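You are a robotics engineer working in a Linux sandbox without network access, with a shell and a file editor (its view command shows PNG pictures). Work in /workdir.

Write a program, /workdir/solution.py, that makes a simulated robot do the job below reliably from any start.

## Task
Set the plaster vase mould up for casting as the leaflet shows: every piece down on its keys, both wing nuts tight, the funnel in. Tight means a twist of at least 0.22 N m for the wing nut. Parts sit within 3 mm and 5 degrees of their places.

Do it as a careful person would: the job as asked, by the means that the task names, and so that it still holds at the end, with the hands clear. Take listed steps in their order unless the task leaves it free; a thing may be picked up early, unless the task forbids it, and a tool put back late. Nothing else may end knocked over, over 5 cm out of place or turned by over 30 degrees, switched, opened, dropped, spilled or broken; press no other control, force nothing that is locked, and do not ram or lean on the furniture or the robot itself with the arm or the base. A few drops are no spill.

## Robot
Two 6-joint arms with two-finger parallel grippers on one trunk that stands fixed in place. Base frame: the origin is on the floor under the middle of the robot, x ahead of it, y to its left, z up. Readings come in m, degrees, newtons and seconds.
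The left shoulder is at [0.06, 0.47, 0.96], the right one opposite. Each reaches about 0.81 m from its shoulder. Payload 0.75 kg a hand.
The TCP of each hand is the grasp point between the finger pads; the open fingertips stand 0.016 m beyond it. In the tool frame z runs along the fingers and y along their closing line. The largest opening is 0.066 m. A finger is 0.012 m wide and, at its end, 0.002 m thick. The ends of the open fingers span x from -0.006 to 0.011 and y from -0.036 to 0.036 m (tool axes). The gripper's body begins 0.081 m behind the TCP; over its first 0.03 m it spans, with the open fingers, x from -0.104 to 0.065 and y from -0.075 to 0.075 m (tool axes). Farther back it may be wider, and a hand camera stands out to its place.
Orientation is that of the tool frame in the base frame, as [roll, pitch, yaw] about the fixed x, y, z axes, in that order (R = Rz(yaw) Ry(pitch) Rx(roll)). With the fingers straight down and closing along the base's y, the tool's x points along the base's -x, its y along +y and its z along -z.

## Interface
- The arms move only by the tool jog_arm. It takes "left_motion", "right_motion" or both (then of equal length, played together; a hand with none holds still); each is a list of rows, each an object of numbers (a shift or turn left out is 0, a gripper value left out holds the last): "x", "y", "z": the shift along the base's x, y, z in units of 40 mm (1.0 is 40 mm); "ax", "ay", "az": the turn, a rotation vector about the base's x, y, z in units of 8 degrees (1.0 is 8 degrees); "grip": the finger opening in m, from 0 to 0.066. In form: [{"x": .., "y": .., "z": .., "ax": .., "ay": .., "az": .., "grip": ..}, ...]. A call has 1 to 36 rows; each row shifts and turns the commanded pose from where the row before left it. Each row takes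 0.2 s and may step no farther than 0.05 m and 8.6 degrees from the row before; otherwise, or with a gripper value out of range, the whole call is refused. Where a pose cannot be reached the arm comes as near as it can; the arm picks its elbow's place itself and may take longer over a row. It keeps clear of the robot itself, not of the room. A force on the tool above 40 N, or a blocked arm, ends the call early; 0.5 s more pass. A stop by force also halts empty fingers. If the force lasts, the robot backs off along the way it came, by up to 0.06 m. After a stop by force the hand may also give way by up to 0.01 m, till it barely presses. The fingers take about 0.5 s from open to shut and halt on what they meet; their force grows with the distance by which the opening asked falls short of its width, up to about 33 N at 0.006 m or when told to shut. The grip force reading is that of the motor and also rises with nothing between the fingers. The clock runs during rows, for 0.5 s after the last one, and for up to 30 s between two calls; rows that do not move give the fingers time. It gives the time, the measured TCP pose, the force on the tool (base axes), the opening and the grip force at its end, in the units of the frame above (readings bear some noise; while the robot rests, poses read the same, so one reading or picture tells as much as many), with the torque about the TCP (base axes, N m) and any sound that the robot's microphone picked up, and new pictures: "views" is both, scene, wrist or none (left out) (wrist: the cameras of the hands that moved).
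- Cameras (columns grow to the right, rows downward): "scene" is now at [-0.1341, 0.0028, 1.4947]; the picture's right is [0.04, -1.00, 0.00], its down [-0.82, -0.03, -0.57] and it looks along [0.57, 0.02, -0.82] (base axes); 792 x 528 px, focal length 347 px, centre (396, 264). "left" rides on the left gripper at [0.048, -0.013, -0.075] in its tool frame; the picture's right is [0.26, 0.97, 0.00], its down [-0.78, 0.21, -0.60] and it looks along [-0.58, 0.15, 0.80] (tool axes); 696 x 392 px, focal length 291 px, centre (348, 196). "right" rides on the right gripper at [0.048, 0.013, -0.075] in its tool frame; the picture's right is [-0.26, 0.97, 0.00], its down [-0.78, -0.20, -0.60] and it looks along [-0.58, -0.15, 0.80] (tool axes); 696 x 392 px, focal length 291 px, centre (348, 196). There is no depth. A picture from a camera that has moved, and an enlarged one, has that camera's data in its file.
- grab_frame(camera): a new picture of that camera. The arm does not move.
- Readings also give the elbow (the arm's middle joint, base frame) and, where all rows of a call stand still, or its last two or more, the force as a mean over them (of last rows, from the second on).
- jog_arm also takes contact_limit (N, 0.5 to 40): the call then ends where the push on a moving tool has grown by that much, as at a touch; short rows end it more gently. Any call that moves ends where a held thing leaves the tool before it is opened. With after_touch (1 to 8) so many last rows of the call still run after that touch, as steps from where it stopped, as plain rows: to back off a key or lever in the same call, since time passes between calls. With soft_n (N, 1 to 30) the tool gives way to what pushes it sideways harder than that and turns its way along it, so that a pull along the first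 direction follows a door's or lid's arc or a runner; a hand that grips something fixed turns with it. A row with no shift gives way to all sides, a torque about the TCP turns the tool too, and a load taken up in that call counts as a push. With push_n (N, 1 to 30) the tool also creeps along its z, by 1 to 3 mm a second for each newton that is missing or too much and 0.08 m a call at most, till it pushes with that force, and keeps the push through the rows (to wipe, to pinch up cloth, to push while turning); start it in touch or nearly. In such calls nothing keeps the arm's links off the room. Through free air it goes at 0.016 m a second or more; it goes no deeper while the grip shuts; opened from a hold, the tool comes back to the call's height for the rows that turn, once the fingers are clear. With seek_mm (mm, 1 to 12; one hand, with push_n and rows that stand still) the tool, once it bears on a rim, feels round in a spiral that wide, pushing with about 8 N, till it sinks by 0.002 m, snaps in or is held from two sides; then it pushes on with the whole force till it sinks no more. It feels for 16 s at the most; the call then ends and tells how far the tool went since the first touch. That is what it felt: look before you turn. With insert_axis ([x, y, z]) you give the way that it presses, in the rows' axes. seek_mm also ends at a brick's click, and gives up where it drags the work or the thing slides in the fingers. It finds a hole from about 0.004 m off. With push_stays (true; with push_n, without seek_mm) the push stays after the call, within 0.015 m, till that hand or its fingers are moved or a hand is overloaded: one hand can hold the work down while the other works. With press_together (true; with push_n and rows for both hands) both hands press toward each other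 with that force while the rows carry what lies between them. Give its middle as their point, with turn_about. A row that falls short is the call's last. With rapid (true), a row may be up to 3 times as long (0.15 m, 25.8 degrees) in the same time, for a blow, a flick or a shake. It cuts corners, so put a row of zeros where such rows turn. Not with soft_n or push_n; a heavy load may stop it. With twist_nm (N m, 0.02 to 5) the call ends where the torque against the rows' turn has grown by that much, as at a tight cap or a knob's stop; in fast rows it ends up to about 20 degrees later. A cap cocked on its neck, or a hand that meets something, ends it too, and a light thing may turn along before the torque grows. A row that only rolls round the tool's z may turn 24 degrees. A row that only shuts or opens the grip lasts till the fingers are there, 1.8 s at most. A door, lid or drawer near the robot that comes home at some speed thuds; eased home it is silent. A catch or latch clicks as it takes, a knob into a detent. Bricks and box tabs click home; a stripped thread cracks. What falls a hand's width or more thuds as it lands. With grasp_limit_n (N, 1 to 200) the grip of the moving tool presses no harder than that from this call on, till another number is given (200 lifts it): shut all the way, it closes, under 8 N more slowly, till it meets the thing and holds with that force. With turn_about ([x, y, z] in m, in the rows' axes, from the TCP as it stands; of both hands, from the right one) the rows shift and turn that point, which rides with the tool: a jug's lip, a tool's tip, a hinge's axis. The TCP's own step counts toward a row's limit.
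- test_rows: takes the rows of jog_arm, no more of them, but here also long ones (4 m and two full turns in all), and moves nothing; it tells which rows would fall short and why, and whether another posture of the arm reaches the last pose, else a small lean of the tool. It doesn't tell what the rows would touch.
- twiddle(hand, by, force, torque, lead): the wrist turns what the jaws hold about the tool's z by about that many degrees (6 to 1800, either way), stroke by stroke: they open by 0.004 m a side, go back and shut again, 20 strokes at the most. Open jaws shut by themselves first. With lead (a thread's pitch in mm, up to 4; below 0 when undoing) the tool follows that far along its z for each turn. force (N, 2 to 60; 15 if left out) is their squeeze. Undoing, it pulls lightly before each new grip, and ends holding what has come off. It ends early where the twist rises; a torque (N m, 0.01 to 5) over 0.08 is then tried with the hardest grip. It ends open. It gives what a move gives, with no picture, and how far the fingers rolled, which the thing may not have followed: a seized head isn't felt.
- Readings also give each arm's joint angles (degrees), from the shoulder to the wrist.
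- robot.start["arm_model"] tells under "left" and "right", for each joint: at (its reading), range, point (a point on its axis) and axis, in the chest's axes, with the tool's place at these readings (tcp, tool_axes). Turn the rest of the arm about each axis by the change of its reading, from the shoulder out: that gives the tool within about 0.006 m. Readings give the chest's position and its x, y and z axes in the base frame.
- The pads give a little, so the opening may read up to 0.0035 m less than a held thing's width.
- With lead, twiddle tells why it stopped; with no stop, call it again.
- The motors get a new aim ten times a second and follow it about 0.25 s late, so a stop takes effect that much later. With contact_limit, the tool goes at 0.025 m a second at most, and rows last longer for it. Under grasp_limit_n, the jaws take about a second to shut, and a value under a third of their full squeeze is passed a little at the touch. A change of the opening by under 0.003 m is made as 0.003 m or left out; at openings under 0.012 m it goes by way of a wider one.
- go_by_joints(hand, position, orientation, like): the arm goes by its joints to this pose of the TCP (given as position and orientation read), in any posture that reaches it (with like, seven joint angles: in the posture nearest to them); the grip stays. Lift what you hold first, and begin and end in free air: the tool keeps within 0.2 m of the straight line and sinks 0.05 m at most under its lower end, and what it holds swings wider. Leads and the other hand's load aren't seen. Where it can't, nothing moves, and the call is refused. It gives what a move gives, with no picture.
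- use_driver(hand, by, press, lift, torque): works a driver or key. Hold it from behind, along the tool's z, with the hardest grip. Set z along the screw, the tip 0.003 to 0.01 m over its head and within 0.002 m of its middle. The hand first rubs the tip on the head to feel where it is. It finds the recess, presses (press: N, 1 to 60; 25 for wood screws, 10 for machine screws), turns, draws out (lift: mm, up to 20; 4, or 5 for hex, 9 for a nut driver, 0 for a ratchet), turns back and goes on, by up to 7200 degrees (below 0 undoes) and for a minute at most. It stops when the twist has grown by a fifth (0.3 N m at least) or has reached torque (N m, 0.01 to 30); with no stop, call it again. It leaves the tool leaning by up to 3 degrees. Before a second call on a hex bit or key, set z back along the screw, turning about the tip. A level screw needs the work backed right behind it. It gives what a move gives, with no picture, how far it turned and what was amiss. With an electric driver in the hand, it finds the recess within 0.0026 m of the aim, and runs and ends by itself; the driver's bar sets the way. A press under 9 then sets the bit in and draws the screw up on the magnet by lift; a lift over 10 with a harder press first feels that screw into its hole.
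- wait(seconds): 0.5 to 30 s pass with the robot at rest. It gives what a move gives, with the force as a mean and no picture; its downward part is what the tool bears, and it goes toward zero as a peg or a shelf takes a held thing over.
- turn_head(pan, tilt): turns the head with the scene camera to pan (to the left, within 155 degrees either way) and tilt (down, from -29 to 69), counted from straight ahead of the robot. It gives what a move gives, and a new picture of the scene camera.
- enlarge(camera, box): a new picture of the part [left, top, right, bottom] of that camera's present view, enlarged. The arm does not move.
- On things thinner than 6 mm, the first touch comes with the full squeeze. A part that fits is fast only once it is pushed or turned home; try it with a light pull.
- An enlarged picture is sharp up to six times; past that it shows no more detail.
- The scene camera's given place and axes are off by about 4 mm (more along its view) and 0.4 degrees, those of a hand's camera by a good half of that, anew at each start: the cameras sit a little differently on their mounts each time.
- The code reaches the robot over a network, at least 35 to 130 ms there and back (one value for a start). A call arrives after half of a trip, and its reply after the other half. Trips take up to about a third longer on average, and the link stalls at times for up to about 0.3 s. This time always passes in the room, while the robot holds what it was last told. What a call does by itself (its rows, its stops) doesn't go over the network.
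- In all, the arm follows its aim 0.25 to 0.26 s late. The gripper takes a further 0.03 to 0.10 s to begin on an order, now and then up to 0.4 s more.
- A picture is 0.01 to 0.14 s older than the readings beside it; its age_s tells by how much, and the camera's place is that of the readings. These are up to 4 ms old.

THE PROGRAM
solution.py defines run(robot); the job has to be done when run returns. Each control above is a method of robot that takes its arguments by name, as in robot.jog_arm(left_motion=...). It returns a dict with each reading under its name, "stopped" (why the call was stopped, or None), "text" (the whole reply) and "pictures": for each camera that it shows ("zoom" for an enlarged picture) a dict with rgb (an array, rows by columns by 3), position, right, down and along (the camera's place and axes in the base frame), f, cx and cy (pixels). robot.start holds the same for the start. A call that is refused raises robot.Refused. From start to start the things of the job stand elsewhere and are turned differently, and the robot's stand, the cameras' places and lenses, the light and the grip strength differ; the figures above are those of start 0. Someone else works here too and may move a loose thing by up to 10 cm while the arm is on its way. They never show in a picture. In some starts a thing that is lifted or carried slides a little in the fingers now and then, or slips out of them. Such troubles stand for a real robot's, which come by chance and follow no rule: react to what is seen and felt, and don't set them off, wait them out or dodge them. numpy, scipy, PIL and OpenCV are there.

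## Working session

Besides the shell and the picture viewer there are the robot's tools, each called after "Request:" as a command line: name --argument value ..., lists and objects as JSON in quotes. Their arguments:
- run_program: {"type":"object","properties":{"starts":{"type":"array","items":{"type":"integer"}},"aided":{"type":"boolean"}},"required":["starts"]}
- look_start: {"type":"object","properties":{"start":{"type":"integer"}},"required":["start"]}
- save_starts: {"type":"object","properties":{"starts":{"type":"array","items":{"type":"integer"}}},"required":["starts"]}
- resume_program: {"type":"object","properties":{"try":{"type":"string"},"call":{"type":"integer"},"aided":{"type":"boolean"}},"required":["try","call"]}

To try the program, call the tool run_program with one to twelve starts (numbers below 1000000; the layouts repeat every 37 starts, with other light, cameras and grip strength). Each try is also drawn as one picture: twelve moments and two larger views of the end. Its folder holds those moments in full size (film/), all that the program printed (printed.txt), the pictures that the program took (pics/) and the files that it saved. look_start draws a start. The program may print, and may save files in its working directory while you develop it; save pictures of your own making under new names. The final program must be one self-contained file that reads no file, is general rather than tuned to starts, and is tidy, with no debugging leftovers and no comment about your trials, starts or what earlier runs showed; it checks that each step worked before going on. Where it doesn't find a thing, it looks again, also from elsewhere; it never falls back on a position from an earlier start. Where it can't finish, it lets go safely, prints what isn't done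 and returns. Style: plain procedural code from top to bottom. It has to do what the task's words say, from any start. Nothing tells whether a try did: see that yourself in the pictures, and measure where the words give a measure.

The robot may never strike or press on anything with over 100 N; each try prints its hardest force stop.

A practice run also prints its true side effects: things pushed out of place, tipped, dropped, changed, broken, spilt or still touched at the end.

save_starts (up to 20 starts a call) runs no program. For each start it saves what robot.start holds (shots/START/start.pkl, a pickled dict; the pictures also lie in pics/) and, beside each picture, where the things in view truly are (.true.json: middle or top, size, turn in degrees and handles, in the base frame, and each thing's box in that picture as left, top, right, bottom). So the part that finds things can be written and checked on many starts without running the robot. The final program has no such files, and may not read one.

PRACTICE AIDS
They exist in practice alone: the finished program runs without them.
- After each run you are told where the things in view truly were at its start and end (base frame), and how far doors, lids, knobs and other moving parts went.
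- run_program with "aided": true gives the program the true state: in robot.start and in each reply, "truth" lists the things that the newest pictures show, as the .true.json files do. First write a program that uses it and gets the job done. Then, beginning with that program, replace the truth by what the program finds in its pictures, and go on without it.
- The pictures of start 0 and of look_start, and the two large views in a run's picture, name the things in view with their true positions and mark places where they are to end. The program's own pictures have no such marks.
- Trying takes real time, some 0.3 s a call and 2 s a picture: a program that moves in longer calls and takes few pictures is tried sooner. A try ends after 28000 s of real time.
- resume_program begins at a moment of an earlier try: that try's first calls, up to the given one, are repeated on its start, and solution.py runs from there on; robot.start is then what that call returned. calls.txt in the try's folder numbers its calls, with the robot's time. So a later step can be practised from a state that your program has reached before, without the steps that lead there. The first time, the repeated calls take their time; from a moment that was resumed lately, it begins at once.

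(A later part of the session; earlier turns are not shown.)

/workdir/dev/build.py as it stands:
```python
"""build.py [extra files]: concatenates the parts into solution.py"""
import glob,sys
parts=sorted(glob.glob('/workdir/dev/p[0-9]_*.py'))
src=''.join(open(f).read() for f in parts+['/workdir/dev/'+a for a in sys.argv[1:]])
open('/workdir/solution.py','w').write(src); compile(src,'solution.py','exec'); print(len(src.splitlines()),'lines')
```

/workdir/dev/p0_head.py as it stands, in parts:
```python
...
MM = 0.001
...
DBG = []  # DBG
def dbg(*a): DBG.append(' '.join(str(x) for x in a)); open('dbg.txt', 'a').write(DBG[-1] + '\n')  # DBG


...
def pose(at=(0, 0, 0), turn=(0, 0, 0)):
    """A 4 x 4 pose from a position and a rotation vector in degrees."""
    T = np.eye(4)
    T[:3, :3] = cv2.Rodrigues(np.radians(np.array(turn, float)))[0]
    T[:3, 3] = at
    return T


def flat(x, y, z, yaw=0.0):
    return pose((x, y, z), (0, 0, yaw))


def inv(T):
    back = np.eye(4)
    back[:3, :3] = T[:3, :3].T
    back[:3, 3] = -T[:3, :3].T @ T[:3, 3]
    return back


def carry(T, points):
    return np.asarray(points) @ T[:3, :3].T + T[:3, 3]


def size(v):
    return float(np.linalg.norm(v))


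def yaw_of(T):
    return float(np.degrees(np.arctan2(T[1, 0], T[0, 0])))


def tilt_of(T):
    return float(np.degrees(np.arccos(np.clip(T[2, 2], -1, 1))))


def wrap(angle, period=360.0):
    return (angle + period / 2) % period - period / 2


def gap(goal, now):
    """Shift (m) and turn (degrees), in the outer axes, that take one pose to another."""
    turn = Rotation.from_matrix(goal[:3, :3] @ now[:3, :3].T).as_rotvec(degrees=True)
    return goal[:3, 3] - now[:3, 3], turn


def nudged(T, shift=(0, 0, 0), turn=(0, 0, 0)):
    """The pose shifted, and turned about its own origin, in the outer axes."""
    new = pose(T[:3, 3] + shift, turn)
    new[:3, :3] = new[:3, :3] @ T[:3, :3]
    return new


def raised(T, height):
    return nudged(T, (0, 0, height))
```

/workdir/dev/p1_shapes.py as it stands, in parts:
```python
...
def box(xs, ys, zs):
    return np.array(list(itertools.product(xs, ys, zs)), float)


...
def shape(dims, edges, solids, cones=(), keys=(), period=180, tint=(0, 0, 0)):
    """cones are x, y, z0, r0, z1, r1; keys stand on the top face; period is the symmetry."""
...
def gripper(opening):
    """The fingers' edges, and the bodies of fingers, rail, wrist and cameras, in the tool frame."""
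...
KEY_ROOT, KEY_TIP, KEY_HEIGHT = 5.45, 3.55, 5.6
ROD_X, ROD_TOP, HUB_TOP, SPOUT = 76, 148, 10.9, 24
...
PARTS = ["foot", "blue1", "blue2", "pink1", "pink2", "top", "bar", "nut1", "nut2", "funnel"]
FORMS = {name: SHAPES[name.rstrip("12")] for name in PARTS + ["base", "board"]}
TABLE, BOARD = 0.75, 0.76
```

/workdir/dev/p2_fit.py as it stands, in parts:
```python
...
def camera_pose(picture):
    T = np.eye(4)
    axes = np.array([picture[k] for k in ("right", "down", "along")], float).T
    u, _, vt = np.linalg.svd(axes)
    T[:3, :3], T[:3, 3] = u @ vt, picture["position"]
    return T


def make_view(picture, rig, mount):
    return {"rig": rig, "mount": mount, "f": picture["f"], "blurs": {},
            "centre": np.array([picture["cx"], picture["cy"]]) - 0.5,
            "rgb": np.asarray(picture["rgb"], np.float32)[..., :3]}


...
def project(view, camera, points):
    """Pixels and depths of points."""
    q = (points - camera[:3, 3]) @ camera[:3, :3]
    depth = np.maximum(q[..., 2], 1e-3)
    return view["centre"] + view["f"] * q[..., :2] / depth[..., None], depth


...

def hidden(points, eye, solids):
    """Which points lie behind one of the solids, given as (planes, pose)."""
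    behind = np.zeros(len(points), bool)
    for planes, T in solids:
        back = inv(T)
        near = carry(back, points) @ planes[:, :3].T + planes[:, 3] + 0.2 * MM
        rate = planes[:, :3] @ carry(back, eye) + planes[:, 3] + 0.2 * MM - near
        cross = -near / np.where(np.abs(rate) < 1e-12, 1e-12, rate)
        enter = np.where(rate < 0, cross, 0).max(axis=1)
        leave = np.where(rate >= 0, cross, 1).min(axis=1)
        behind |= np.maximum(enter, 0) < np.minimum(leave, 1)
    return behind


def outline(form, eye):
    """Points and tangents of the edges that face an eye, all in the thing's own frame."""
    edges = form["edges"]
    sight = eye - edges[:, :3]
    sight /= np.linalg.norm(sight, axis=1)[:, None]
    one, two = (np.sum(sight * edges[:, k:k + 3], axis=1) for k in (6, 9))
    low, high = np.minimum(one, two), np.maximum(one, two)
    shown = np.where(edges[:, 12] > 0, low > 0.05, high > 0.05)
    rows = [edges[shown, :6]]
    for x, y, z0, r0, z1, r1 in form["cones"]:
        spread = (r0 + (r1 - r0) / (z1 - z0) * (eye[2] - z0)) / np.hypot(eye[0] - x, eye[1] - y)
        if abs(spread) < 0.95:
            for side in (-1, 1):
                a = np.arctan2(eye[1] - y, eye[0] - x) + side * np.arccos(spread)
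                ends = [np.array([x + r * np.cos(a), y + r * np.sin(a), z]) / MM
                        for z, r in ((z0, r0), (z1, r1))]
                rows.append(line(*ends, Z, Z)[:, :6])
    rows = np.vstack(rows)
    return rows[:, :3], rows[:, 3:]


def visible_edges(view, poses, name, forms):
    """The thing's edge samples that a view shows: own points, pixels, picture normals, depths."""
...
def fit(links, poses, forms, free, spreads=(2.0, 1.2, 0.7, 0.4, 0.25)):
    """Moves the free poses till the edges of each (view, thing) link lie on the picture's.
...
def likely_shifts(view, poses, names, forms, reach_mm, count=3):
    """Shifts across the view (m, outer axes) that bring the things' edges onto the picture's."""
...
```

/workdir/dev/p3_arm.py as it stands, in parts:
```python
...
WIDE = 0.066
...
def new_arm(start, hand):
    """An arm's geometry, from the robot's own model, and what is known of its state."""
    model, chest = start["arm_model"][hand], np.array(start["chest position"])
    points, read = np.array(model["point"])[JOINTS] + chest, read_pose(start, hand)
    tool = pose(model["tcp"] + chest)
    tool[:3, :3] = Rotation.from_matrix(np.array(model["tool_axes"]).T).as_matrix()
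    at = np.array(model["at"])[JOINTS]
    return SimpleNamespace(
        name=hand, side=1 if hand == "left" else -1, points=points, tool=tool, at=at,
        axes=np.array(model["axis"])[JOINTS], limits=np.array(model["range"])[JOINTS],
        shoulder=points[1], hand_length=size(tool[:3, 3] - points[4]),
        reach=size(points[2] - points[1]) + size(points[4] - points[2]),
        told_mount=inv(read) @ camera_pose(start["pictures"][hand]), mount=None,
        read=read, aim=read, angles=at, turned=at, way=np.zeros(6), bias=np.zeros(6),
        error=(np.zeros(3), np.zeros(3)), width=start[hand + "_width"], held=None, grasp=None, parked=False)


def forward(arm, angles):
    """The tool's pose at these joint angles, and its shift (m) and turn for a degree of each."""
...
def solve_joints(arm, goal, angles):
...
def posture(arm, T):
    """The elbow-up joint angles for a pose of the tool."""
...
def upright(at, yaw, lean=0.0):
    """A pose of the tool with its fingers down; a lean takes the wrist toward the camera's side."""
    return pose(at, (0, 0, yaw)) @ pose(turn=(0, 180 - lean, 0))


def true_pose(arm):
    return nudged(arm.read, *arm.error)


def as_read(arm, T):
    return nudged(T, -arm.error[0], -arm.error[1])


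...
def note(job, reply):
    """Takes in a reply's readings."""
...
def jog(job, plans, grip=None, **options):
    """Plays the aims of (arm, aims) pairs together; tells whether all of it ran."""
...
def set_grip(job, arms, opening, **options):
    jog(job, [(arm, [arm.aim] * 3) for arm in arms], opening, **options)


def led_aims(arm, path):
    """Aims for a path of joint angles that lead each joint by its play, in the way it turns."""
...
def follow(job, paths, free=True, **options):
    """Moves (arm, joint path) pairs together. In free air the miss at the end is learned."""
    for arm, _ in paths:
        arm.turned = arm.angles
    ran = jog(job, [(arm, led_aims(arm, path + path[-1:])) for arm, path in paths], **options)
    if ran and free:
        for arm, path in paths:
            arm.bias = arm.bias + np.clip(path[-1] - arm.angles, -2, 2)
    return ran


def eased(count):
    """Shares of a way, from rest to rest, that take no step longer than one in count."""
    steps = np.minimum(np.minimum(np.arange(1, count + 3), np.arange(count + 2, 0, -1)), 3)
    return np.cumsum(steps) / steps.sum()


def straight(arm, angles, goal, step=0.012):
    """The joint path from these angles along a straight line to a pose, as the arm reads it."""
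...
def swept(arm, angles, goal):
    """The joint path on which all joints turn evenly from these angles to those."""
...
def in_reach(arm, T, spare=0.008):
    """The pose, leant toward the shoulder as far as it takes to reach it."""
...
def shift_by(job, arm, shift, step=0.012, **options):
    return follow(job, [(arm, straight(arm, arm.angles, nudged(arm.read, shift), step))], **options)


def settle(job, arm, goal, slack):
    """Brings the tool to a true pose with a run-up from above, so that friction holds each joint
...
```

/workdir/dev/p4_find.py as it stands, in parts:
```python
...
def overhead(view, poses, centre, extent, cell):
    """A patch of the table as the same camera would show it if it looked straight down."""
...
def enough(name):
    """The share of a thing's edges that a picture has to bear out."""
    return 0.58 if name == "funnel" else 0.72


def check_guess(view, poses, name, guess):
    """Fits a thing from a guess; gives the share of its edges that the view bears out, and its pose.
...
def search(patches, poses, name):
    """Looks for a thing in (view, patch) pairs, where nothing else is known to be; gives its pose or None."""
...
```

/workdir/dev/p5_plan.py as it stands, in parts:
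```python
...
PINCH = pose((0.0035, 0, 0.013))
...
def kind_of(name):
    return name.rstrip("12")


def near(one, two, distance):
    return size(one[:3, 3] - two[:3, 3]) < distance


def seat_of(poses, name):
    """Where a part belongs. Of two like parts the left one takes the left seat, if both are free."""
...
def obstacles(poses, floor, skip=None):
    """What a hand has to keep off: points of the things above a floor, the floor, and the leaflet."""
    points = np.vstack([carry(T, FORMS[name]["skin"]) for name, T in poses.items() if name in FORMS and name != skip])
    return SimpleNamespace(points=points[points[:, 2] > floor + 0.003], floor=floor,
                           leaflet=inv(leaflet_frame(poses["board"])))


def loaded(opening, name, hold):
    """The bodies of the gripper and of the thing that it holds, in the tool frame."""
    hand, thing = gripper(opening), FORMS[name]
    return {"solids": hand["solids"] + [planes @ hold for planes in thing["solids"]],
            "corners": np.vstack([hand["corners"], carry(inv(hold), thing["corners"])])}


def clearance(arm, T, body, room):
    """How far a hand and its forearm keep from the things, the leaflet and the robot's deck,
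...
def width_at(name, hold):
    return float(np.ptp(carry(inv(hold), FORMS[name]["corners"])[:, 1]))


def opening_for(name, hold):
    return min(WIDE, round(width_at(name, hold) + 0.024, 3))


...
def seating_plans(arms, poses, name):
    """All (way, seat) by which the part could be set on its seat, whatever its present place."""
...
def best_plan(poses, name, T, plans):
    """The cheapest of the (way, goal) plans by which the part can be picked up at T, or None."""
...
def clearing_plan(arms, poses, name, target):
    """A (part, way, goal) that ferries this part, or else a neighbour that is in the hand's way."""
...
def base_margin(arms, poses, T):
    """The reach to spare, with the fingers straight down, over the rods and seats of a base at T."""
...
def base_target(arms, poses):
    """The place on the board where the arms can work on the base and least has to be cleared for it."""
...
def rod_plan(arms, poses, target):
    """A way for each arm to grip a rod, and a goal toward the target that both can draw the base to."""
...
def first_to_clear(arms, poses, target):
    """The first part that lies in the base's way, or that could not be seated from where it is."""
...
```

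View /tmp/plans.png

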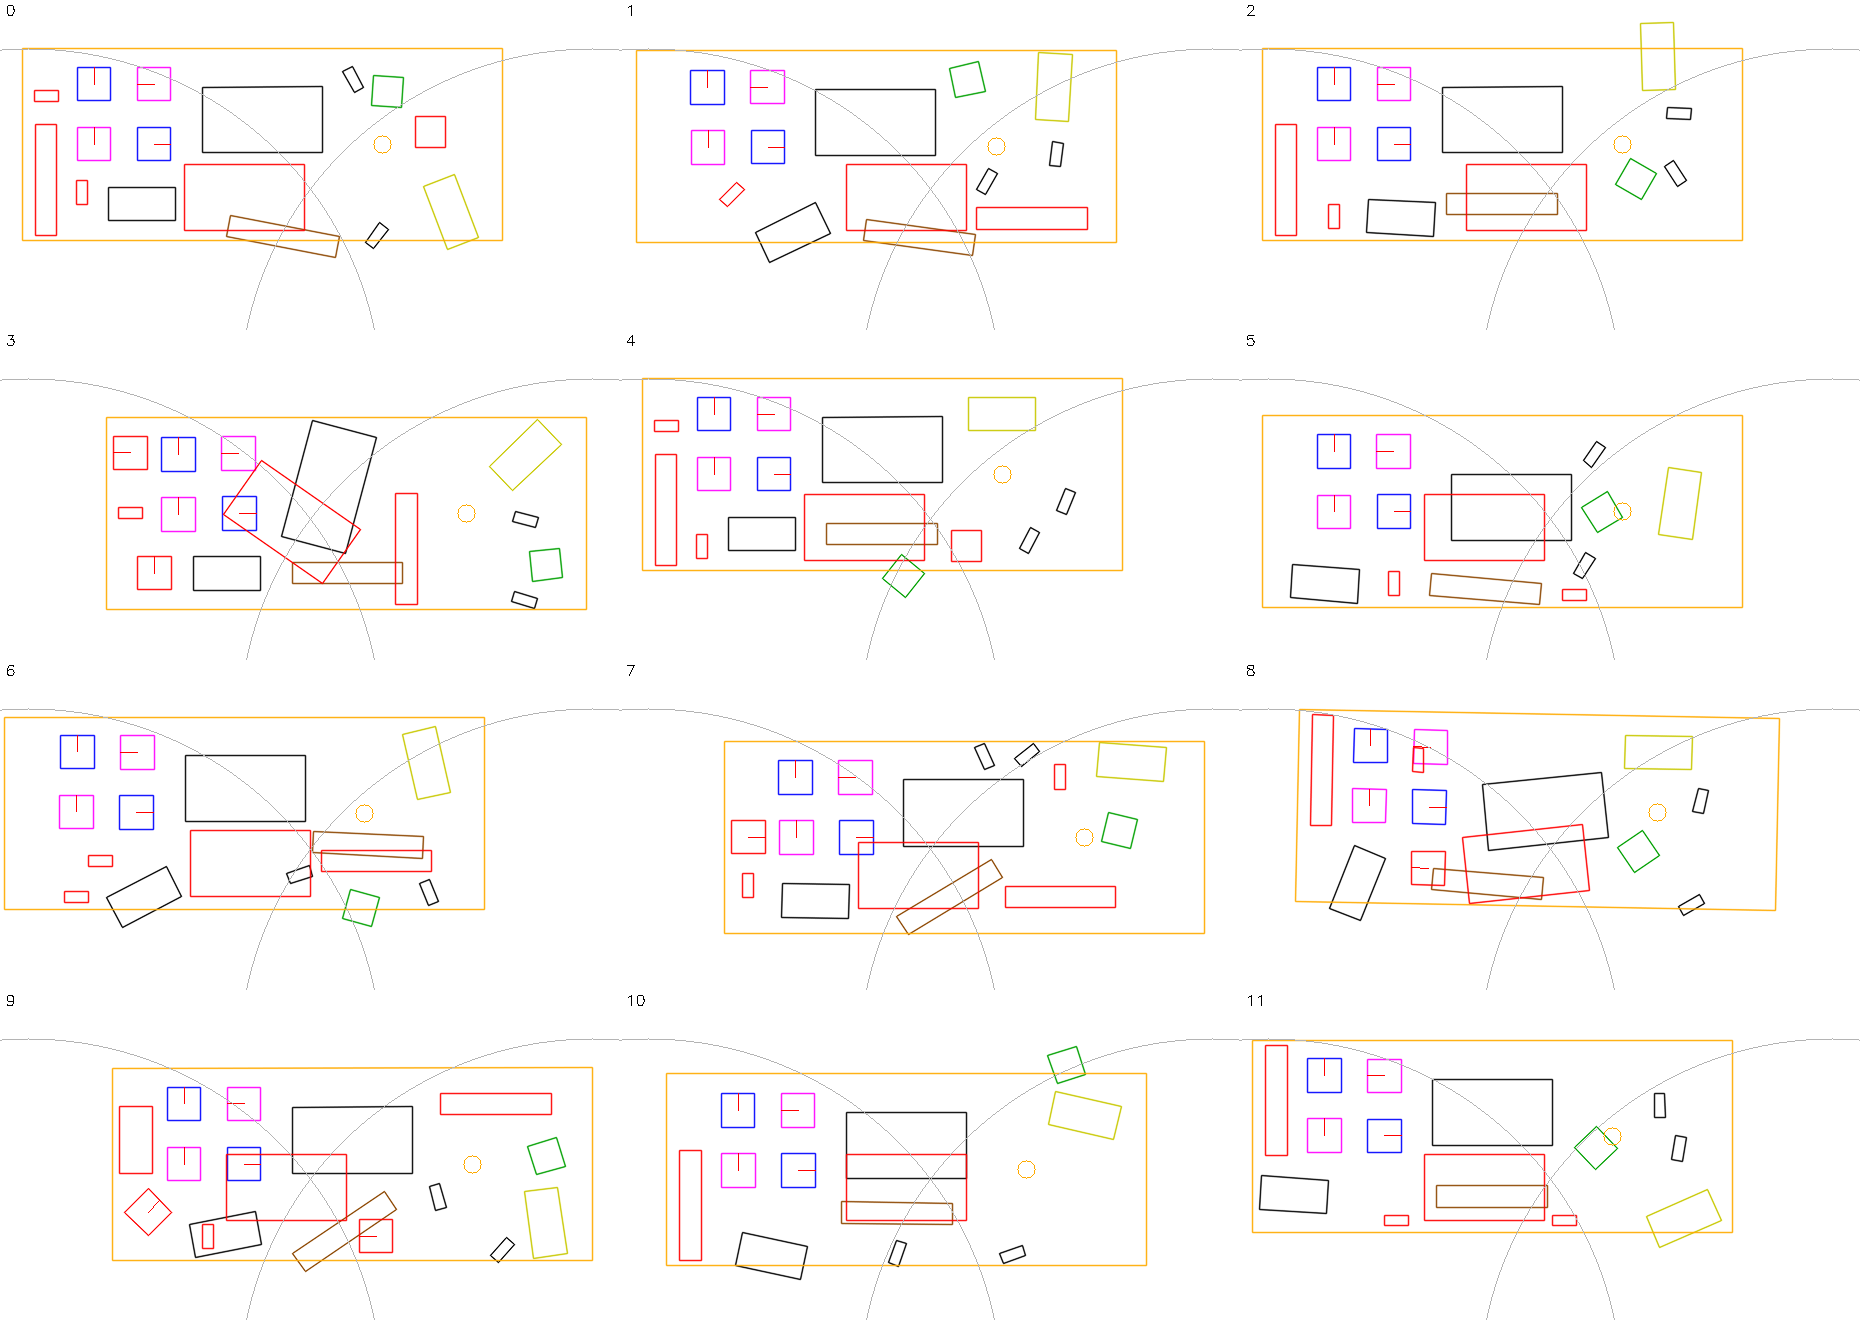

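```bash
cd /workdir/dev
sed -i 's/held=None, grasp=None, parked=False/held=None, hold=None, parked=False/' p3_arm.py
cat > p6_look.py <<'E'


# ---------------------------------------------------------------- looking

def scene_view(job, points):
    """An enlarged picture of these points from the head."""
    pixels = project(job.whole, job.poses["head"], points)[0]
    middle, span = (pixels.min(axis=0) + pixels.max(axis=0)) / 2, np.ptp(pixels, axis=0)
    frame = np.array(job.whole["rgb"].shape[1::-1])
    reach = frame / 2 * np.clip((span / frame).max(), 1 / 6, 1)
    middle = np.clip(middle, reach, frame - reach)
    reply = job.robot.enlarge(camera="scene", box=np.r_[middle - reach, middle + reach].astype(int).tolist())
    return make_view(reply["pictures"]["zoom"], "head", np.eye(4))


def wrist_picture(job, arm):
    picture = job.robot.grab_frame(camera=arm.name)["pictures"][arm.name]
    arm.read = camera_pose(picture) @ inv(arm.told_mount)
    arm.angles = solve_joints(arm, arm.read, arm.angles)
    return picture


def corners_of(name, T):
    return carry(T, FORMS[name]["corners"])


def lock_on(links, poses, forms, free, mover, reach_mm, spreads=(3.0, 2.0, 1.2, 0.7)):
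    """Fits from where the mover is thought to be and from where the first view suggests, and keeps the best.
    Gives the share of the edges that the views bear out, and the poses."""
    view = links[0][0]
    names, sign = [name for seen, name in links if seen is view], -1 if mover == view["rig"] else 1
    trials = []
    for shift in [np.zeros(3)] + likely_shifts(view, poses, names, forms, reach_mm):
        trial = poses | {mover: nudged(poses[mover], sign * shift)}
        shares, counts = np.array(fit(links, trial, forms, free, spreads)).T
        trials.append((shares @ counts / (counts.sum() + 10), trial))
    return max(trials, key=lambda trial: trial[0])


def find_mount(job, arm):
    """Finds where a hand's camera really sits, from the fingers' edges at two openings."""
    poses, forms, links = {"camera": arm.told_mount}, {}, []
    for opening in (0.025, WIDE):
        set_grip(job, [arm], opening)
        poses[opening], forms[opening] = np.eye(4), gripper(arm.width) | {"solids": []}
        links.insert(0, (make_view(wrist_picture(job, arm), "camera", np.eye(4)), opening))
    free = {"camera": (arm.told_mount, (2.5, 2.5, 2.5, 0.2, 0.2, 0.2))}
    share, poses = lock_on(links, poses, forms, free, "camera", 6, (1.5, 1.0, 0.6, 0.35, 0.2))
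    dbg("mount", arm.name, round(share, 2), *((g * k).round(2) for g, k in zip(gap(poses["camera"], arm.told_mount), (1000, 1))))  # DBG
    show(links[0][0], poses, [WIDE], forms, "mount")  # DBG
    arm.mount = poses["camera"] if share > 0.5 else arm.told_mount


def check_hold(arm, picture):
    """Finds how the held thing sits in the fingers; tells whether it was seen there."""
    name, expected = arm.held, inv(arm.hold)
    links, forms = [(make_view(picture, "hand", arm.mount), name)], {"hand": gripper(arm.width), name: FORMS[name]}
    free = {name: (expected, (4, 1, 4, 1.5, 6, 1.5))}
    share, poses = lock_on(links, {"hand": np.eye(4), name: expected}, forms, free, name, 10, (2.5, 1.5, 0.9, 0.5, 0.3))
    dbg("   hold", round(share, 2), *((g * k).round(1) for g, k in zip(gap(poses[name], expected), (1000, 1))))  # DBG
    if share > 0.3:
        arm.hold = inv(poses[name])
    return share > 0.3


def sight(job, arm, anchors):
    """Finds where the hand truly is against the anchors, and with it what it holds; tells whether it could."""
    picture, rig = wrist_picture(job, arm), arm.held or arm.name
    if arm.held and not check_hold(arm, picture):
        return False
    hold = arm.hold if arm.held else np.eye(4)
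    solids = [planes @ inv(hold) for planes in gripper(arm.width)["solids"]]
    forms = FORMS | {rig: FORMS[rig] | {"solids": FORMS[rig]["solids"] + solids} if arm.held else {"solids": solids}}
    poses, view = job.poses | {rig: true_pose(arm) @ inv(hold)}, make_view(picture, rig, hold @ arm.mount)
    free = {rig: (poses[rig], (8, 8, 4, 5, 5, 5))}
    links = [(view, name) for name in anchors]
    head = scene_view(job, np.vstack([corners_of(name, poses[name]) for name in anchors[:1] + [rig]])) if arm.held else None
    share, poses = lock_on(links or [(head, rig)], poses, forms, free, rig, 25, (4.0, 2.8, 2.0, 1.2, 0.7))
    others = [name for name in FORMS if name in poses and name not in anchors + [rig]
              and (name == "board" or near(poses[name], poses[rig], 0.25))]
    free |= {name: (poses[name], (3, 3, 0.3, 0.2, 0.2, 3)) for name in others}
    links += [(view, name) for name in others]
    if arm.held:
        links += [(head, name) for name in anchors + [rig]]
        free |= {"head": (poses["head"], (4, 4, 4, 0.4, 0.4, 0.4))} if anchors else {}
    support = fit(links, poses, forms, free, (1.5, 1.0, 0.6, 0.4, 0.25))
    error = gap(poses[rig] @ hold, arm.read)
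    dbg("   sight", anchors[:1], round(share, 2), (error[0] / MM).round(1), error[1].round(1), ' '.join(f"{'H' if v is head else ''}{n}:{s:.2f}/{c}" for (v, n), (s, c) in zip(links, support) if c))  # DBG
    show(view, poses, anchors + others + [rig] * bool(arm.held), forms, "sight", head)  # DBG
    if share < 0.45 or size(error[0]) > 0.035 or size(error[1]) > 14:
        return False
    arm.error = error
    return True


def is_seated(poses, name):
    if name not in poses:
        return False
    off = inv(seat_of(poses, name)) @ poses[name]
    yaw = wrap(yaw_of(off), 1 if kind_of(name) == "nut" else FORMS[name]["period"])
    return size(off[:3, 3]) < 0.0022 and tilt_of(off) < 3 and abs(yaw) < 3


def on_mould(poses, name):
    return name in poses and poses[name][2, 3] > BOARD + 0.008


def check_mould(job, poses):
    """Measures the parts on the base in a close picture; forgets those that aren't there."""
    names = [name for name in PARTS if on_mould(poses, name)]
    view = scene_view(job, corners_of("base", poses["base"]))
    trial, firm = dict(poses), ["base"] + [name for name in names if name in job.done]
    fit([(view, name) for name in firm], trial, FORMS, {"head": (poses["head"], (4, 4, 4, 0.4, 0.4, 0.4))})
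    for name in names:
        if name not in job.done:
            free = {name: (poses[name], (2, 2, 1, 2, 2, 3))}
            share, trial = lock_on([(view, name)], trial, FORMS, free, name, 12, (2.0, 1.2, 0.7, 0.4))
            dbg("  mould", name, round(share, 2), *((g * k).round(1) for g, k in zip(gap(trial[name], seat_of(poses, name)), (1000, 1))))  # DBG
            poses[name] = trial[name]
            if share < 0.45:
                del poses[name], trial[name]
    show(view, trial, ["base"] + [name for name in names if name in trial], FORMS, "mould")  # DBG


def survey(job):
    """Finds all things anew with the head's camera: first where they were, then anywhere."""
    poses, base = job.poses, job.poses.get("base")
    if "board" not in poses:
        board = search([(job.whole, overhead(job.whole, poses, (0.47, 0), (1.0, 1.3), 0.005))], poses, "board")
        if board is None:
            return
        poses["board"] = board
    tiles = {y: scene_view(job, box((0.25, 0.72), (y - 0.25, y + 0.25), [BOARD])) for y in (0.28, 0, -0.28)}
    loose = [name for name in ["base"] + sorted(PARTS, key=lambda name: -FORMS[name]["dims"][1])
             if not on_mould(poses, name)]
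    for name in loose:
        if name in poses:
            share, poses[name] = check_guess(tiles[min(tiles, key=lambda y: abs(y - poses[name][1, 3]))], poses, name, poses[name])
            if share is not None and share < enough(name):
                dbg("  gone", name, round(share, 2))  # DBG
                del poses[name]
    patches = {}
    for name in loose:
        if name not in poses:
            cell = 0.001 if kind_of(name) == "nut" else 0.0018
            if cell not in patches:
                patches[cell] = [(tile, overhead(tile, poses, (0.48, y), (0.5, 0.5), cell)) for y, tile in tiles.items()]
            found = search(patches[cell], poses, name)
            if found is not None:
                poses[name] = found
    mounted = [name for name in PARTS if on_mould(poses, name)]
    if mounted and "base" in poses:
        poses["base"] = poses["base"] @ flat(0, 0, 0, 180 * (abs(wrap(yaw_of(poses["base"]) - yaw_of(base))) > 90))
        poses.update({name: poses["base"] @ inv(base) @ poses[name] for name in mounted})
        check_mould(job, poses)
E
cat > p7_handle.py <<'E'


# ---------------------------------------------------------------- handling

def body_of(arm):
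    return loaded(arm.width, arm.held, arm.hold) if arm.held else gripper(arm.width)


def room_for(job, arm, floor=BOARD):
    return obstacles(job.poses, floor, arm.held)


def travel(job, arm, goal):
    """Takes the tool up, across at the lowest clear height, and down to a true pose."""
    goal, body = as_read(arm, goal), body_of(arm)
    room = room_for(job, arm) if "board" in job.poses else None
    for height in max(arm.read[2, 3], goal[2, 3]) + np.arange(0, 0.3, 0.02):
        up = straight(arm, arm.angles, raised(arm.read, height - arm.read[2, 3]))
        across = swept(arm, up[-1], posture(arm, in_reach(arm, raised(goal, height - goal[2, 3]))))
        if not room or all(min(clearance(arm, forward(arm, angles)[0], body, room)) > 0.022 for angles in across):
            break
    down = straight(arm, across[-1], goal) if height > goal[2, 3] + 0.001 else []
    return follow(job, [(arm, up + across + down)])


def park(job, arm):
    """Takes a hand out of the head's view, and sets its aim afresh by a move of the joints."""
    if not arm.parked:
        arm.error, home = (np.zeros(3), np.zeros(3)), upright((0.3, 0.45 * arm.side, 1.0), 0)
        if not (travel(job, arm, home) or travel(job, arm, home)):
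            return
        turn = Rotation.from_matrix(home[:3, :3]).as_euler("xyz", degrees=True)
        note(job, job.robot.go_by_joints(hand=arm.name, position=home[:3, 3].tolist(), orientation=turn.tolist()))
        arm.aim, arm.bias, arm.way, arm.parked = home, np.zeros(6), np.zeros(6), True


def close_in(job, arm, goal, anchors, hover, slack):
    """Brings the hand, or what it holds, to hover over a goal, by sight and in stages from a safe height."""
    def tool_at(height):
        return raised(goal @ arm.hold if arm.held else goal, height)

    body, room = body_of(arm), room_for(job, arm)
    height = next((h for h in hover + np.arange(0.005, 0.25, 0.005)
                   if min(clearance(arm, tool_at(h), body, room)) > 0.02), 0.25)
    if not travel(job, arm, tool_at(height)):
        return False
    for _ in range(8):
        if not sight(job, arm, anchors):
            return False
        body_now = true_pose(arm) @ inv(arm.hold) if arm.held else true_pose(arm)
        shift, turn = gap(raised(goal, height), body_now)
        dbg("  close", round(height / MM), (shift / MM).round(1), turn.round(1))  # DBG
        if height == hover and size(shift[:2]) < slack and size(turn) < 1500 * slack:
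            return True
        if size(shift[:2]) > 0.003 or size(turn) > 2:
            if not follow(job, [(arm, straight(arm, arm.angles, as_read(arm, tool_at(height))))]):
                return False
        height = max(hover, height - 0.06)
        if not settle(job, arm, tool_at(height), 0.6 * slack):
            return False
    return size(shift[:2]) < 2 * slack


def sink_to(job, arm, level, past=0.0):
    """Lowers the tool straight to a true height and a little past it; gives how far above it the tool stays."""
    shift_by(job, arm, (0, 0, level - past - true_pose(arm)[2, 3]), 0.004, free=False)
    return true_pose(arm)[2, 3] - level


def back_off(job, arm, height=0.03):
    return shift_by(job, arm, (0, 0, height), 0.008)


def grip(job, arm, name, hold, hover):
    """Shuts the fingers on a thing; tells whether they have it as planned."""
    goal = job.poses[name] @ hold
    set_grip(job, [arm], opening_for(name, hold))
    if not close_in(job, arm, goal, [name], hover, 0.0016):
        return False
    short = sink_to(job, arm, goal[2, 3])
    if short < 0.004:
        set_grip(job, [arm], 0.0, grasp_limit_n=14 if name == "funnel" else 200)
    dbg("  grip", name, "short", round(short / MM, 1), "width", arm.width, job.reply[arm.name + "_grasp_force"], (gap(true_pose(arm), goal)[0] / MM).round(1))  # DBG
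    if short < 0.004 and abs(arm.width - (0.007 if name == "base" else width_at(name, hold))) < 0.005:
        return True
    set_grip(job, [arm], opening_for(name, hold))
    back_off(job, arm)
    return False


def pick(job, arm, name, hold):
    """Takes a part up; tells whether it is in the hand."""
    if not grip(job, arm, name, hold, FORMS[name]["dims"][2] - (hold @ PINCH)[2, 3] + 0.013):
        return False
    arm.held, arm.hold = name, hold
    width = arm.width
    return back_off(job, arm) and abs(arm.width - width) < 0.003


def release(job, arm):
    """Opens the fingers on what they hold and draws them up clear of it."""
    name = arm.held
    job.poses[name], arm.held = true_pose(arm) @ inv(arm.hold), None
    set_grip(job, [arm], opening_for(name, arm.hold))
    back_off(job, arm)


def put_down(job, arm, goal):
    """Stands the held part on the board."""
    if not close_in(job, arm, goal, [], 0.015, 0.003):
        return False
    name, short = arm.held, sink_to(job, arm, (goal @ arm.hold)[2, 3], 0.006)
    dbg("  put down short", round(short / MM, 1))  # DBG
    release(job, arm)
    job.poses[name] = flat(*job.poses[name][:2, 3], goal[2, 3], yaw_of(job.poses[name]))
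    return True


def mould_anchors(job):
    return ["base"] + [name for name in PARTS if name in job.done]


def put_on(job, arm, seat):
    """Lowers the held part on to its keys, or over the rods, or into its hole."""
    name = arm.held
    hover = {"bar": ROD_TOP - 118, "funnel": SPOUT}.get(name, KEY_HEIGHT) * MM + 0.006
    beside = kind_of(name) in map(kind_of, job.done)
    goal = seat @ pose((0.0012 * beside, 0, 0))
    for _ in range(3):
        if not close_in(job, arm, goal, mould_anchors(job), hover, 0.0008):
            return False
        short = sink_to(job, arm, (goal @ arm.hold)[2, 3], 0.003)
        dbg("  put on short", round(short / MM, 1), (gap(true_pose(arm), goal @ arm.hold)[0] / MM).round(1))  # DBG
        sight(job, arm, mould_anchors(job))  # DBG
        dbg("  seat miss", *((g * k).round(1) for g, k in zip(gap(true_pose(arm) @ inv(arm.hold), seat), (1000, 1))))  # DBG
        if short < 0.003:
            release(job, arm)
            job.poses[name] = seat
            return True
        back_off(job, arm, hover)
    return False


def slide_base(job, ways, goal):
    """Draws the base to a goal with a hand on each rod."""
    gripped = [arm for _, arm, hold in ways if grip(job, arm, "base", hold, 0.01)]
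    if len(gripped) == 2:
        start, paths = job.poses["base"], []
        shift, turn = gap(goal, start)
        shares = eased(int(max(size(shift) / 0.006, size(turn) / 2)) + 1)
        for arm in gripped:
            hold, path = inv(start) @ true_pose(arm), [arm.angles]
            for share in shares:
                path.append(solve_joints(arm, as_read(arm, nudged(start, share * shift, share * turn) @ hold), path[-1]))
            paths.append((arm, path))
        follow(job, paths, free=False)
        dbg("  slid", [(path[-1] - arm.angles).round(1) for arm, path in paths], [(gap(forward(arm, path[-1])[0], arm.read)[0] / MM).round(1) for arm, path in paths])  # DBG
        job.poses["base"] = goal
    if gripped:
        set_grip(job, gripped, 0.05)
    return len(gripped) == 2
E
cat > p9_run.py <<'E'


# ---------------------------------------------------------------- the job

def look_around(job):
    for arm in job.arms:
        park(job, arm)
    survey(job)
    for arm in job.arms:
        if arm.mount is None and "board" in job.poses:
            over = job.poses["board"][:3, 3] + (-0.06, 0.26 * arm.side, 0.16)
            travel(job, arm, upright(over, 0))
            find_mount(job, arm)
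            park(job, arm)


def ferry(job, name, target):
    plan = clearing_plan(job.arms, job.poses, name, target)
    if not plan:
        return False
    part, (cost, arm, hold), goal = plan
    dbg("FERRY", part, arm.name, round(cost, 1), goal[:2, 3].round(3), job.reply["time_s"])  # DBG
    return pick(job, arm, part, hold) and put_down(job, arm, goal)


def next_move(job, name):
    """Does the next thing toward seating this part; tells whether it went as planned."""
    poses, arms = job.poses, job.arms
    if not job.done:
        target = poses["base"] if base_margin(arms, poses, poses["base"]) > -0.003 else base_target(arms, poses)
        blocker = first_to_clear(arms, poses, target)
        if blocker:
            return ferry(job, blocker, target)
        if target is not poses["base"]:
            plan = rod_plan(arms, poses, target)
            dbg("SLIDE", target[:2, 3].round(3), round(yaw_of(target)), job.reply["time_s"])  # DBG
            return bool(plan) and slide_base(job, *plan)
    plan = best_plan(poses, name, poses[name], seating_plans(arms, poses, name))
    if not plan:
        return ferry(job, name, poses["base"])
    (cost, arm, hold), seat = plan
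    dbg("SEAT", name, arm.name, round(cost, 1), job.reply["time_s"])  # DBG
    return pick(job, arm, name, hold) and put_on(job, arm, seat)


def run(robot):
    job = SimpleNamespace(robot=robot, arms=[new_arm(robot.start, hand) for hand in ("left", "right")],
                          poses={}, done=set())
    note(job, robot.start)
    for arm in job.arms:
        park(job, arm)
    picture = robot.turn_head(pan=0, tilt=52)["pictures"]["scene"]
    job.whole, job.poses["head"] = make_view(picture, "head", np.eye(4)), camera_pose(picture)
    for _ in range(20):
        look_around(job)
        job.done |= {name for name in PARTS if is_seated(job.poses, name)}
        name = next(name for name in PARTS if name not in job.done)
        if name == "nut1" or not next_move(job, name):
            break
    print("stopped at", name, job.reply["time_s"])
E
cat >> p0_head.py <<'E'
E
python3 - <<'E'
s=open('/workdir/dev/p0_head.py').read()
s=s.replace("def dbg(*a)","""SHOWN = [0]  # DBG
def show(view, poses, names, forms, tag, second=None):  # DBG
    ims = []  # DBG
    for v in (view, second) if second else (view,):  # DBG
        im = v["rgb"].clip(0, 255).astype("uint8")[..., ::-1].copy()  # DBG
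        for n in names:  # DBG
            for p in visible_edges(v, poses, n, forms)[1]: cv2.circle(im, tuple((p * 16).astype(int).tolist()), 10, (0, 0, 255), -1, cv2.LINE_AA, 4)  # DBG
        ims.append(cv2.copyMakeBorder(im, 0, 528 - im.shape[0], 0, 0, cv2.BORDER_CONSTANT) if second else im)  # DBG
    SHOWN[0] += 1; cv2.imwrite(f"o{SHOWN[0]:03d}_{tag}.jpg", np.hstack(ims)); dbg(f"      [o{SHOWN[0]:03d}]")  # DBG
def dbg(*a)""")
open('/workdir/dev/p0_head.py','w').write(s)
E
python3 build.py
```

```text
1362 lines
```

Request:
run_program --starts '[10]'

```text
start 10: the program ran to its end; ended at 68 s after 26 calls; force stops 0; side effects: none; picture: runs/009_start10/film.png
truly, at the start (base frame, m): mould clamp base middle [0.471, 0.04, 0.834], turned -90.0 degrees; white mould foot middle [0.286, 0.264, 0.772], turned 78.0 degrees; blue mould half middle [0.429, 0.219, 0.781], turned -90.0 degrees; blue mould half middle [0.529, 0.32, 0.781], turned 0.0 degrees; pink mould half middle [0.529, 0.22, 0.781], turned 90.0 degrees; pink mould half middle [0.429, 0.319, 0.781], turned 0.0 degrees; yellow mould top middle [0.521, -0.258, 0.768], turned -103.0 degrees; wooden clamp bar middle [0.358, 0.055, 0.766], turned 89.0 degrees; green slip funnel middle [0.605, -0.228, 0.776], turned 18.0 degrees; wing nut middle [0.291, 0.054, 0.77], turned 160.0 degrees; wing nut middle [0.289, -0.138, 0.77], turned 110.0 degrees; mould ware board middle [0.431, 0.039, 0.763], turned -90.0 degrees; mould leaflet middle [0.715, 0.046, 0.883], turned -88.0 degrees
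truly, at the end (base frame, m): mould clamp base middle [0.471, 0.04, 0.834], turned -90.0 degrees; white mould foot middle [0.286, 0.264, 0.772], turned 78.0 degrees; blue mould half middle [0.429, 0.219, 0.781], turned -90.0 degrees; blue mould half middle [0.529, 0.32, 0.781], turned 0.0 degrees; pink mould half middle [0.529, 0.22, 0.781], turned 90.0 degrees; pink mould half middle [0.429, 0.319, 0.781], turned 0.0 degrees; yellow mould top middle [0.521, -0.258, 0.768], turned -103.0 degrees; wooden clamp bar middle [0.358, 0.055, 0.766], turned 89.0 degrees; green slip funnel middle [0.605, -0.228, 0.776], turned 18.0 degrees; wing nut middle [0.291, 0.054, 0.77], turned 160.0 degrees; wing nut middle [0.289, -0.138, 0.77], turned 110.0 degrees; mould ware board middle [0.431, 0.039, 0.763], turned -90.0 degrees; mould leaflet middle [0.715, 0.046, 0.883], turned -88.0 degrees
stopped at foot 67.8
```

```bash
cd /workdir/runs/009_start10; cat dbg.txt; ls; wc -l /workdir/dev/p*.py
```

```text
  search board 0.86 (array([0.433, 0.036, 0.75 ]), -90)
  search base 0.94 (array([0.475, 0.037, 0.76 ]), 90)
  search foot 0.95 (array([0.289, 0.263, 0.76 ]), 77)
  search blue1 0.98 (array([0.533, 0.318, 0.76 ]), 0)
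  search blue2 0.96 (array([0.433, 0.217, 0.76 ]), -90)
  search pink1 0.97 (array([0.534, 0.218, 0.76 ]), 90)
  search pink2 0.96 (array([0.433, 0.318, 0.76 ]), 0)
  search top 1.0 (array([ 0.523, -0.262,  0.76 ]), 77)
  search funnel 0.74 (array([ 0.608, -0.233,  0.75 ]), 2)
  search bar 0.99 (array([0.36 , 0.052, 0.76 ]), 89)
  search nut1 0.94 (array([ 0.291, -0.141,  0.76 ]), 110)
  search nut2 0.92 (array([0.293, 0.052, 0.76 ]), 161)
mount left 0.95 [ 0.37  0.38 -1.08] [-0.09  0.02 -0.1 ]
      [o001]
mount right 0.95 [ 0.51 -2.93 -0.31] [-0.01  0.19  0.2 ]
      [o002]
FERRY bar right 2.5 [ 0.355 -0.184] 52.4
   sight ['bar'] 0.0 [0. 0. 0.] [0. 0. 0.] 
      [o003]
calls.txt
dbg.txt
film
film.png
o001_mount.jpg
o002_mount.jpg
o003_sight.jpg
pics
printed.txt
solution.py
   83 /workdir/dev/p0_head.py
  144 /workdir/dev/p1_shapes.py
  216 /workdir/dev/p2_fit.py
  201 /workdir/dev/p3_arm.py
  100 /workdir/dev/p4_find.py
  242 /workdir/dev/p5_plan.py
  155 /workdir/dev/p6_look.py
  161 /workdir/dev/p7_handle.py
   60 /workdir/dev/p9_run.py
   31 /workdir/dev/parfit.py
 1393 total
```

View /workdir/runs/009_start10/o003_sight.jpg

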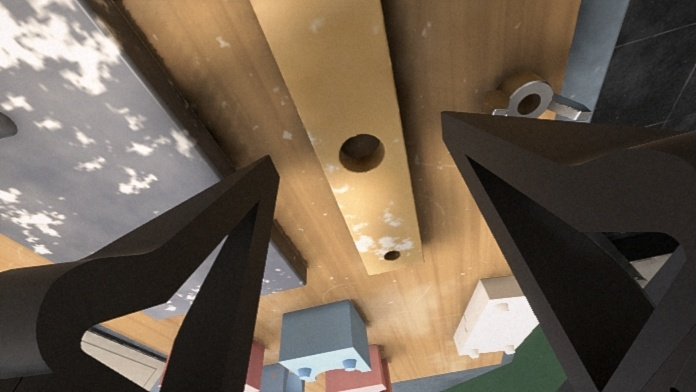

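```bash
cd /workdir/dev; python3 - <<'E'
s=open('p2_fit.py').read()
old=s[s.index('def hidden('):s.index('def outline(')]
new='''def hidden(points, eye, solids):
    """Which points lie behind one of the solids, given as (planes, pose); the eye's own housing aside."""
    behind = np.zeros(len(points), bool)
    for planes, T in solids:
        planes = planes @ inv(T) + (0, 0, 0, 0.2 * MM)
        at_eye = planes @ np.r_[eye, 1]
        if at_eye.max() > 0.005:
            at_points = points @ planes[:, :3].T + planes[:, 3]
            rate = at_eye - at_points
            cross = -at_points / np.where(np.abs(rate) < 1e-12, 1e-12, rate)
            enter = np.where(rate < 0, cross, 0).max(axis=1)
            leave = np.where(rate >= 0, cross, 1).min(axis=1)
            behind |= np.maximum(enter, 0) < np.minimum(leave, 1)
    return behind


'''
open('p2_fit.py','w').write(s.replace(old,new))
E
python3 build.py
```

```text
1364 lines
```

Request:
run_program --starts '[10]'

```text
start 10: the program ran to its end; ended at 82 s after 33 calls; force stops 0; side effects: none; picture: runs/010_start10/film.png
truly, at the start (base frame, m): mould clamp base middle [0.471, 0.04, 0.834], turned -90.0 degrees; white mould foot middle [0.286, 0.264, 0.772], turned 78.0 degrees; blue mould half middle [0.429, 0.219, 0.781], turned -90.0 degrees; blue mould half middle [0.529, 0.32, 0.781], turned 0.0 degrees; pink mould half middle [0.529, 0.22, 0.781], turned 90.0 degrees; pink mould half middle [0.429, 0.319, 0.781], turned 0.0 degrees; yellow mould top middle [0.521, -0.258, 0.768], turned -103.0 degrees; wooden clamp bar middle [0.358, 0.055, 0.766], turned 89.0 degrees; green slip funnel middle [0.605, -0.228, 0.776], turned 18.0 degrees; wing nut middle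 [0.291, 0.054, 0.77], turned 160.0 degrees; wing nut middle [0.289, -0.138, 0.77], turned 110.0 degrees; mould ware board middle [0.431, 0.039, 0.763], turned -90.0 degrees; mould leaflet middle [0.715, 0.046, 0.883], turned -88.0 degrees
truly, at the end (base frame, m): mould clamp base middle [0.471, 0.04, 0.834], turned -90.0 degrees; white mould foot middle [0.286, 0.264, 0.772], turned 78.0 degrees; blue mould half middle [0.429, 0.219, 0.781], turned -90.0 degrees; blue mould half middle [0.529, 0.32, 0.781], turned 0.0 degrees; pink mould half middle [0.529, 0.22, 0.781], turned 90.0 degrees; pink mould half middle [0.429, 0.319, 0.781], turned 0.0 degrees; yellow mould top middle [0.521, -0.258, 0.768], turned -103.0 degrees; wooden clamp bar middle [0.358, 0.055, 0.766], turned 89.0 degrees; green slip funnel middle [0.605, -0.228, 0.776], turned 18.0 degrees; wing nut middle [0.291, 0.054, 0.77], turned 160.0 degrees; wing nut middle [0.289, -0.138, 0.77], turned 110.0 degrees; mould ware board middle [0.431, 0.039, 0.763], turned -90.0 degrees; mould leaflet middle [0.715, 0.046, 0.883], turned -88.0 degrees
stopped at foot 81.7
```

```bash
cd /workdir/runs/010_start10; grep -v search dbg.txt | cut -c1-170 | awk '/^ *\[o/{printf " %s",$1;next}{printf "\n%s",$0}'
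```

```text
mount left 0.95 [ 0.36  0.38 -1.09] [-0.09  0.03 -0.11] [o001]
mount right 0.95 [ 0.51 -2.92 -0.3 ] [-0.    0.19  0.2 ] [o002]
FERRY bar right 2.5 [ 0.355 -0.184] 53.0
   sight ['bar'] 0.96 [  5.8 -11.    0.5] [-1.3  1.9 -0.8] bar:1.00/256 foot:0.84/212 blue2:0.98/229 nut2:0.88/146 base:0.64/148 board:0.99/115 [o003]
  close 37 [-2.  13.2 14.6] [ 2.7 -2.8  0.8]
   settle [-0.4 -1.1 -0.5] [ 0.   0.6 -0.3]
   settle [0.9 0.1 1.8] [-0.1 -0.4 -0.2]
   sight ['bar'] 0.95 [  6.2 -10.9   0.5] [-1.4  1.8 -0.9] bar:0.99/242 foot:0.82/213 blue2:0.98/229 nut2:0.92/252 base:0.62/114 board:0.99/125 [o004]
  close 16 [ 1.1 -0.7  1.3] [ 0.  -0.5 -0. ]
  grip bar short 4.7 width 0.0599 0.1 [0.2 1.4 4.7]
```

```bash
cd /workdir/dev; python3 - <<'E'
s=open('p3_arm.py').read()
s=s.replace('''    ran = jog(job, [(arm, led_aims(arm, path + path[-1:])) for arm, path in paths], **options)
''','''    before = [arm.angles for arm, _ in paths]  # DBG
    ran = jog(job, [(arm, led_aims(arm, path + path[-1:])) for arm, path in paths], **options)
    for (arm, path), b in zip(paths, before): open("moves.txt", "a").write(f"{job.reply['time_s']} {arm.name[0]} {int(free)} n{len(path)} want {(path[-1] - b).round(2)} miss {(path[-1] - arm.angles).round(2)} way {arm.way.astype(int)} bias {arm.bias.round(2)} mm {(gap(arm.read, forward(arm, path[-1])[0])[0] / MM).round(1)} F {job.reply[arm.name + '_ft_force']}\\n")  # DBG
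''')
open('p3_arm.py','w').write(s)
s=open('p7_handle.py').read()
s=s.replace('''    shift_by(job, arm, (0, 0, level - past - true_pose(arm)[2, 3]), 0.004, free=False)
    return''','''    goal = raised(arm.read, level - past - true_pose(arm)[2, 3])
    for _ in range(3):
        if true_pose(arm)[2, 3] - level > 0.001 - past:
            follow(job, [(arm, straight(arm, arm.angles, goal, 0.004))], free=not past)
            if past:
                break
    return''')
open('p7_handle.py','w').write(s)
E
cat > /workdir/dev/v.sh <<'E'
#!/bin/bash
# v.sh rundir [from-line]: compact debug view
grep -v '  search' /workdir/runs/$1/dbg.txt | cut -c1-${W:-150} | awk '/^ *\[o/{printf " %s",$1;next}{printf "\n%s",$0}' | sed -E 's/ +/ /g; s/\[ /[/g; s/ \]/]/g' | tail -n +${2:-1}; echo
E
chmod +x v.sh; python3 build.py
```

```text
1371 lines
```

Request:
run_program --starts '[10]'

```text
start 10: the program ran to its end; ended at 216 s after 94 calls; force stops 0; side effects: md foot is still touched; picture: runs/011_start10/film.png
truly, at the start (base frame, m): mould clamp base middle [0.471, 0.04, 0.834], turned -90.0 degrees; white mould foot middle [0.286, 0.264, 0.772], turned 78.0 degrees; blue mould half middle [0.429, 0.219, 0.781], turned -90.0 degrees; blue mould half middle [0.529, 0.32, 0.781], turned 0.0 degrees; pink mould half middle [0.529, 0.22, 0.781], turned 90.0 degrees; pink mould half middle [0.429, 0.319, 0.781], turned 0.0 degrees; yellow mould top middle [0.521, -0.258, 0.768], turned -103.0 degrees; wooden clamp bar middle [0.358, 0.055, 0.766], turned 89.0 degrees; green slip funnel middle [0.605, -0.228, 0.776], turned 18.0 degrees; wing nut middle [0.291, 0.054, 0.77], turned 160.0 degrees; wing nut middle [0.289, -0.138, 0.77],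 turned 110.0 degrees; mould ware board middle [0.431, 0.039, 0.763], turned -90.0 degrees; mould leaflet middle [0.715, 0.046, 0.883], turned -88.0 degrees
truly, at the end (base frame, m): mould clamp base middle [0.402, 0.042, 0.834], turned -88.0 degrees; white mould foot middle [0.403, 0.043, 0.935], turned 90.0 degrees; blue mould half middle [0.429, 0.219, 0.781], turned -90.0 degrees; blue mould half middle [0.529, 0.32, 0.781], turned 0.0 degrees; pink mould half middle [0.529, 0.22, 0.781], turned 90.0 degrees; pink mould half middle [0.429, 0.319, 0.781], turned 0.0 degrees; yellow mould top middle [0.521, -0.258, 0.768], turned -103.0 degrees; wooden clamp bar middle [0.346, -0.177, 0.766], turned 92.0 degrees; green slip funnel middle [0.605, -0.228, 0.776], turned 18.0 degrees; wing nut middle [0.291, 0.054, 0.77], turned 160.0 degrees; wing nut middle [0.289, -0.138, 0.77], turned 110.0 degrees; mould ware board middle [0.431, 0.039, 0.763], turned -90.0 degrees; mould leaflet middle [0.715, 0.046, 0.883], turned -88.0 degrees
stopped at foot 215.5
```

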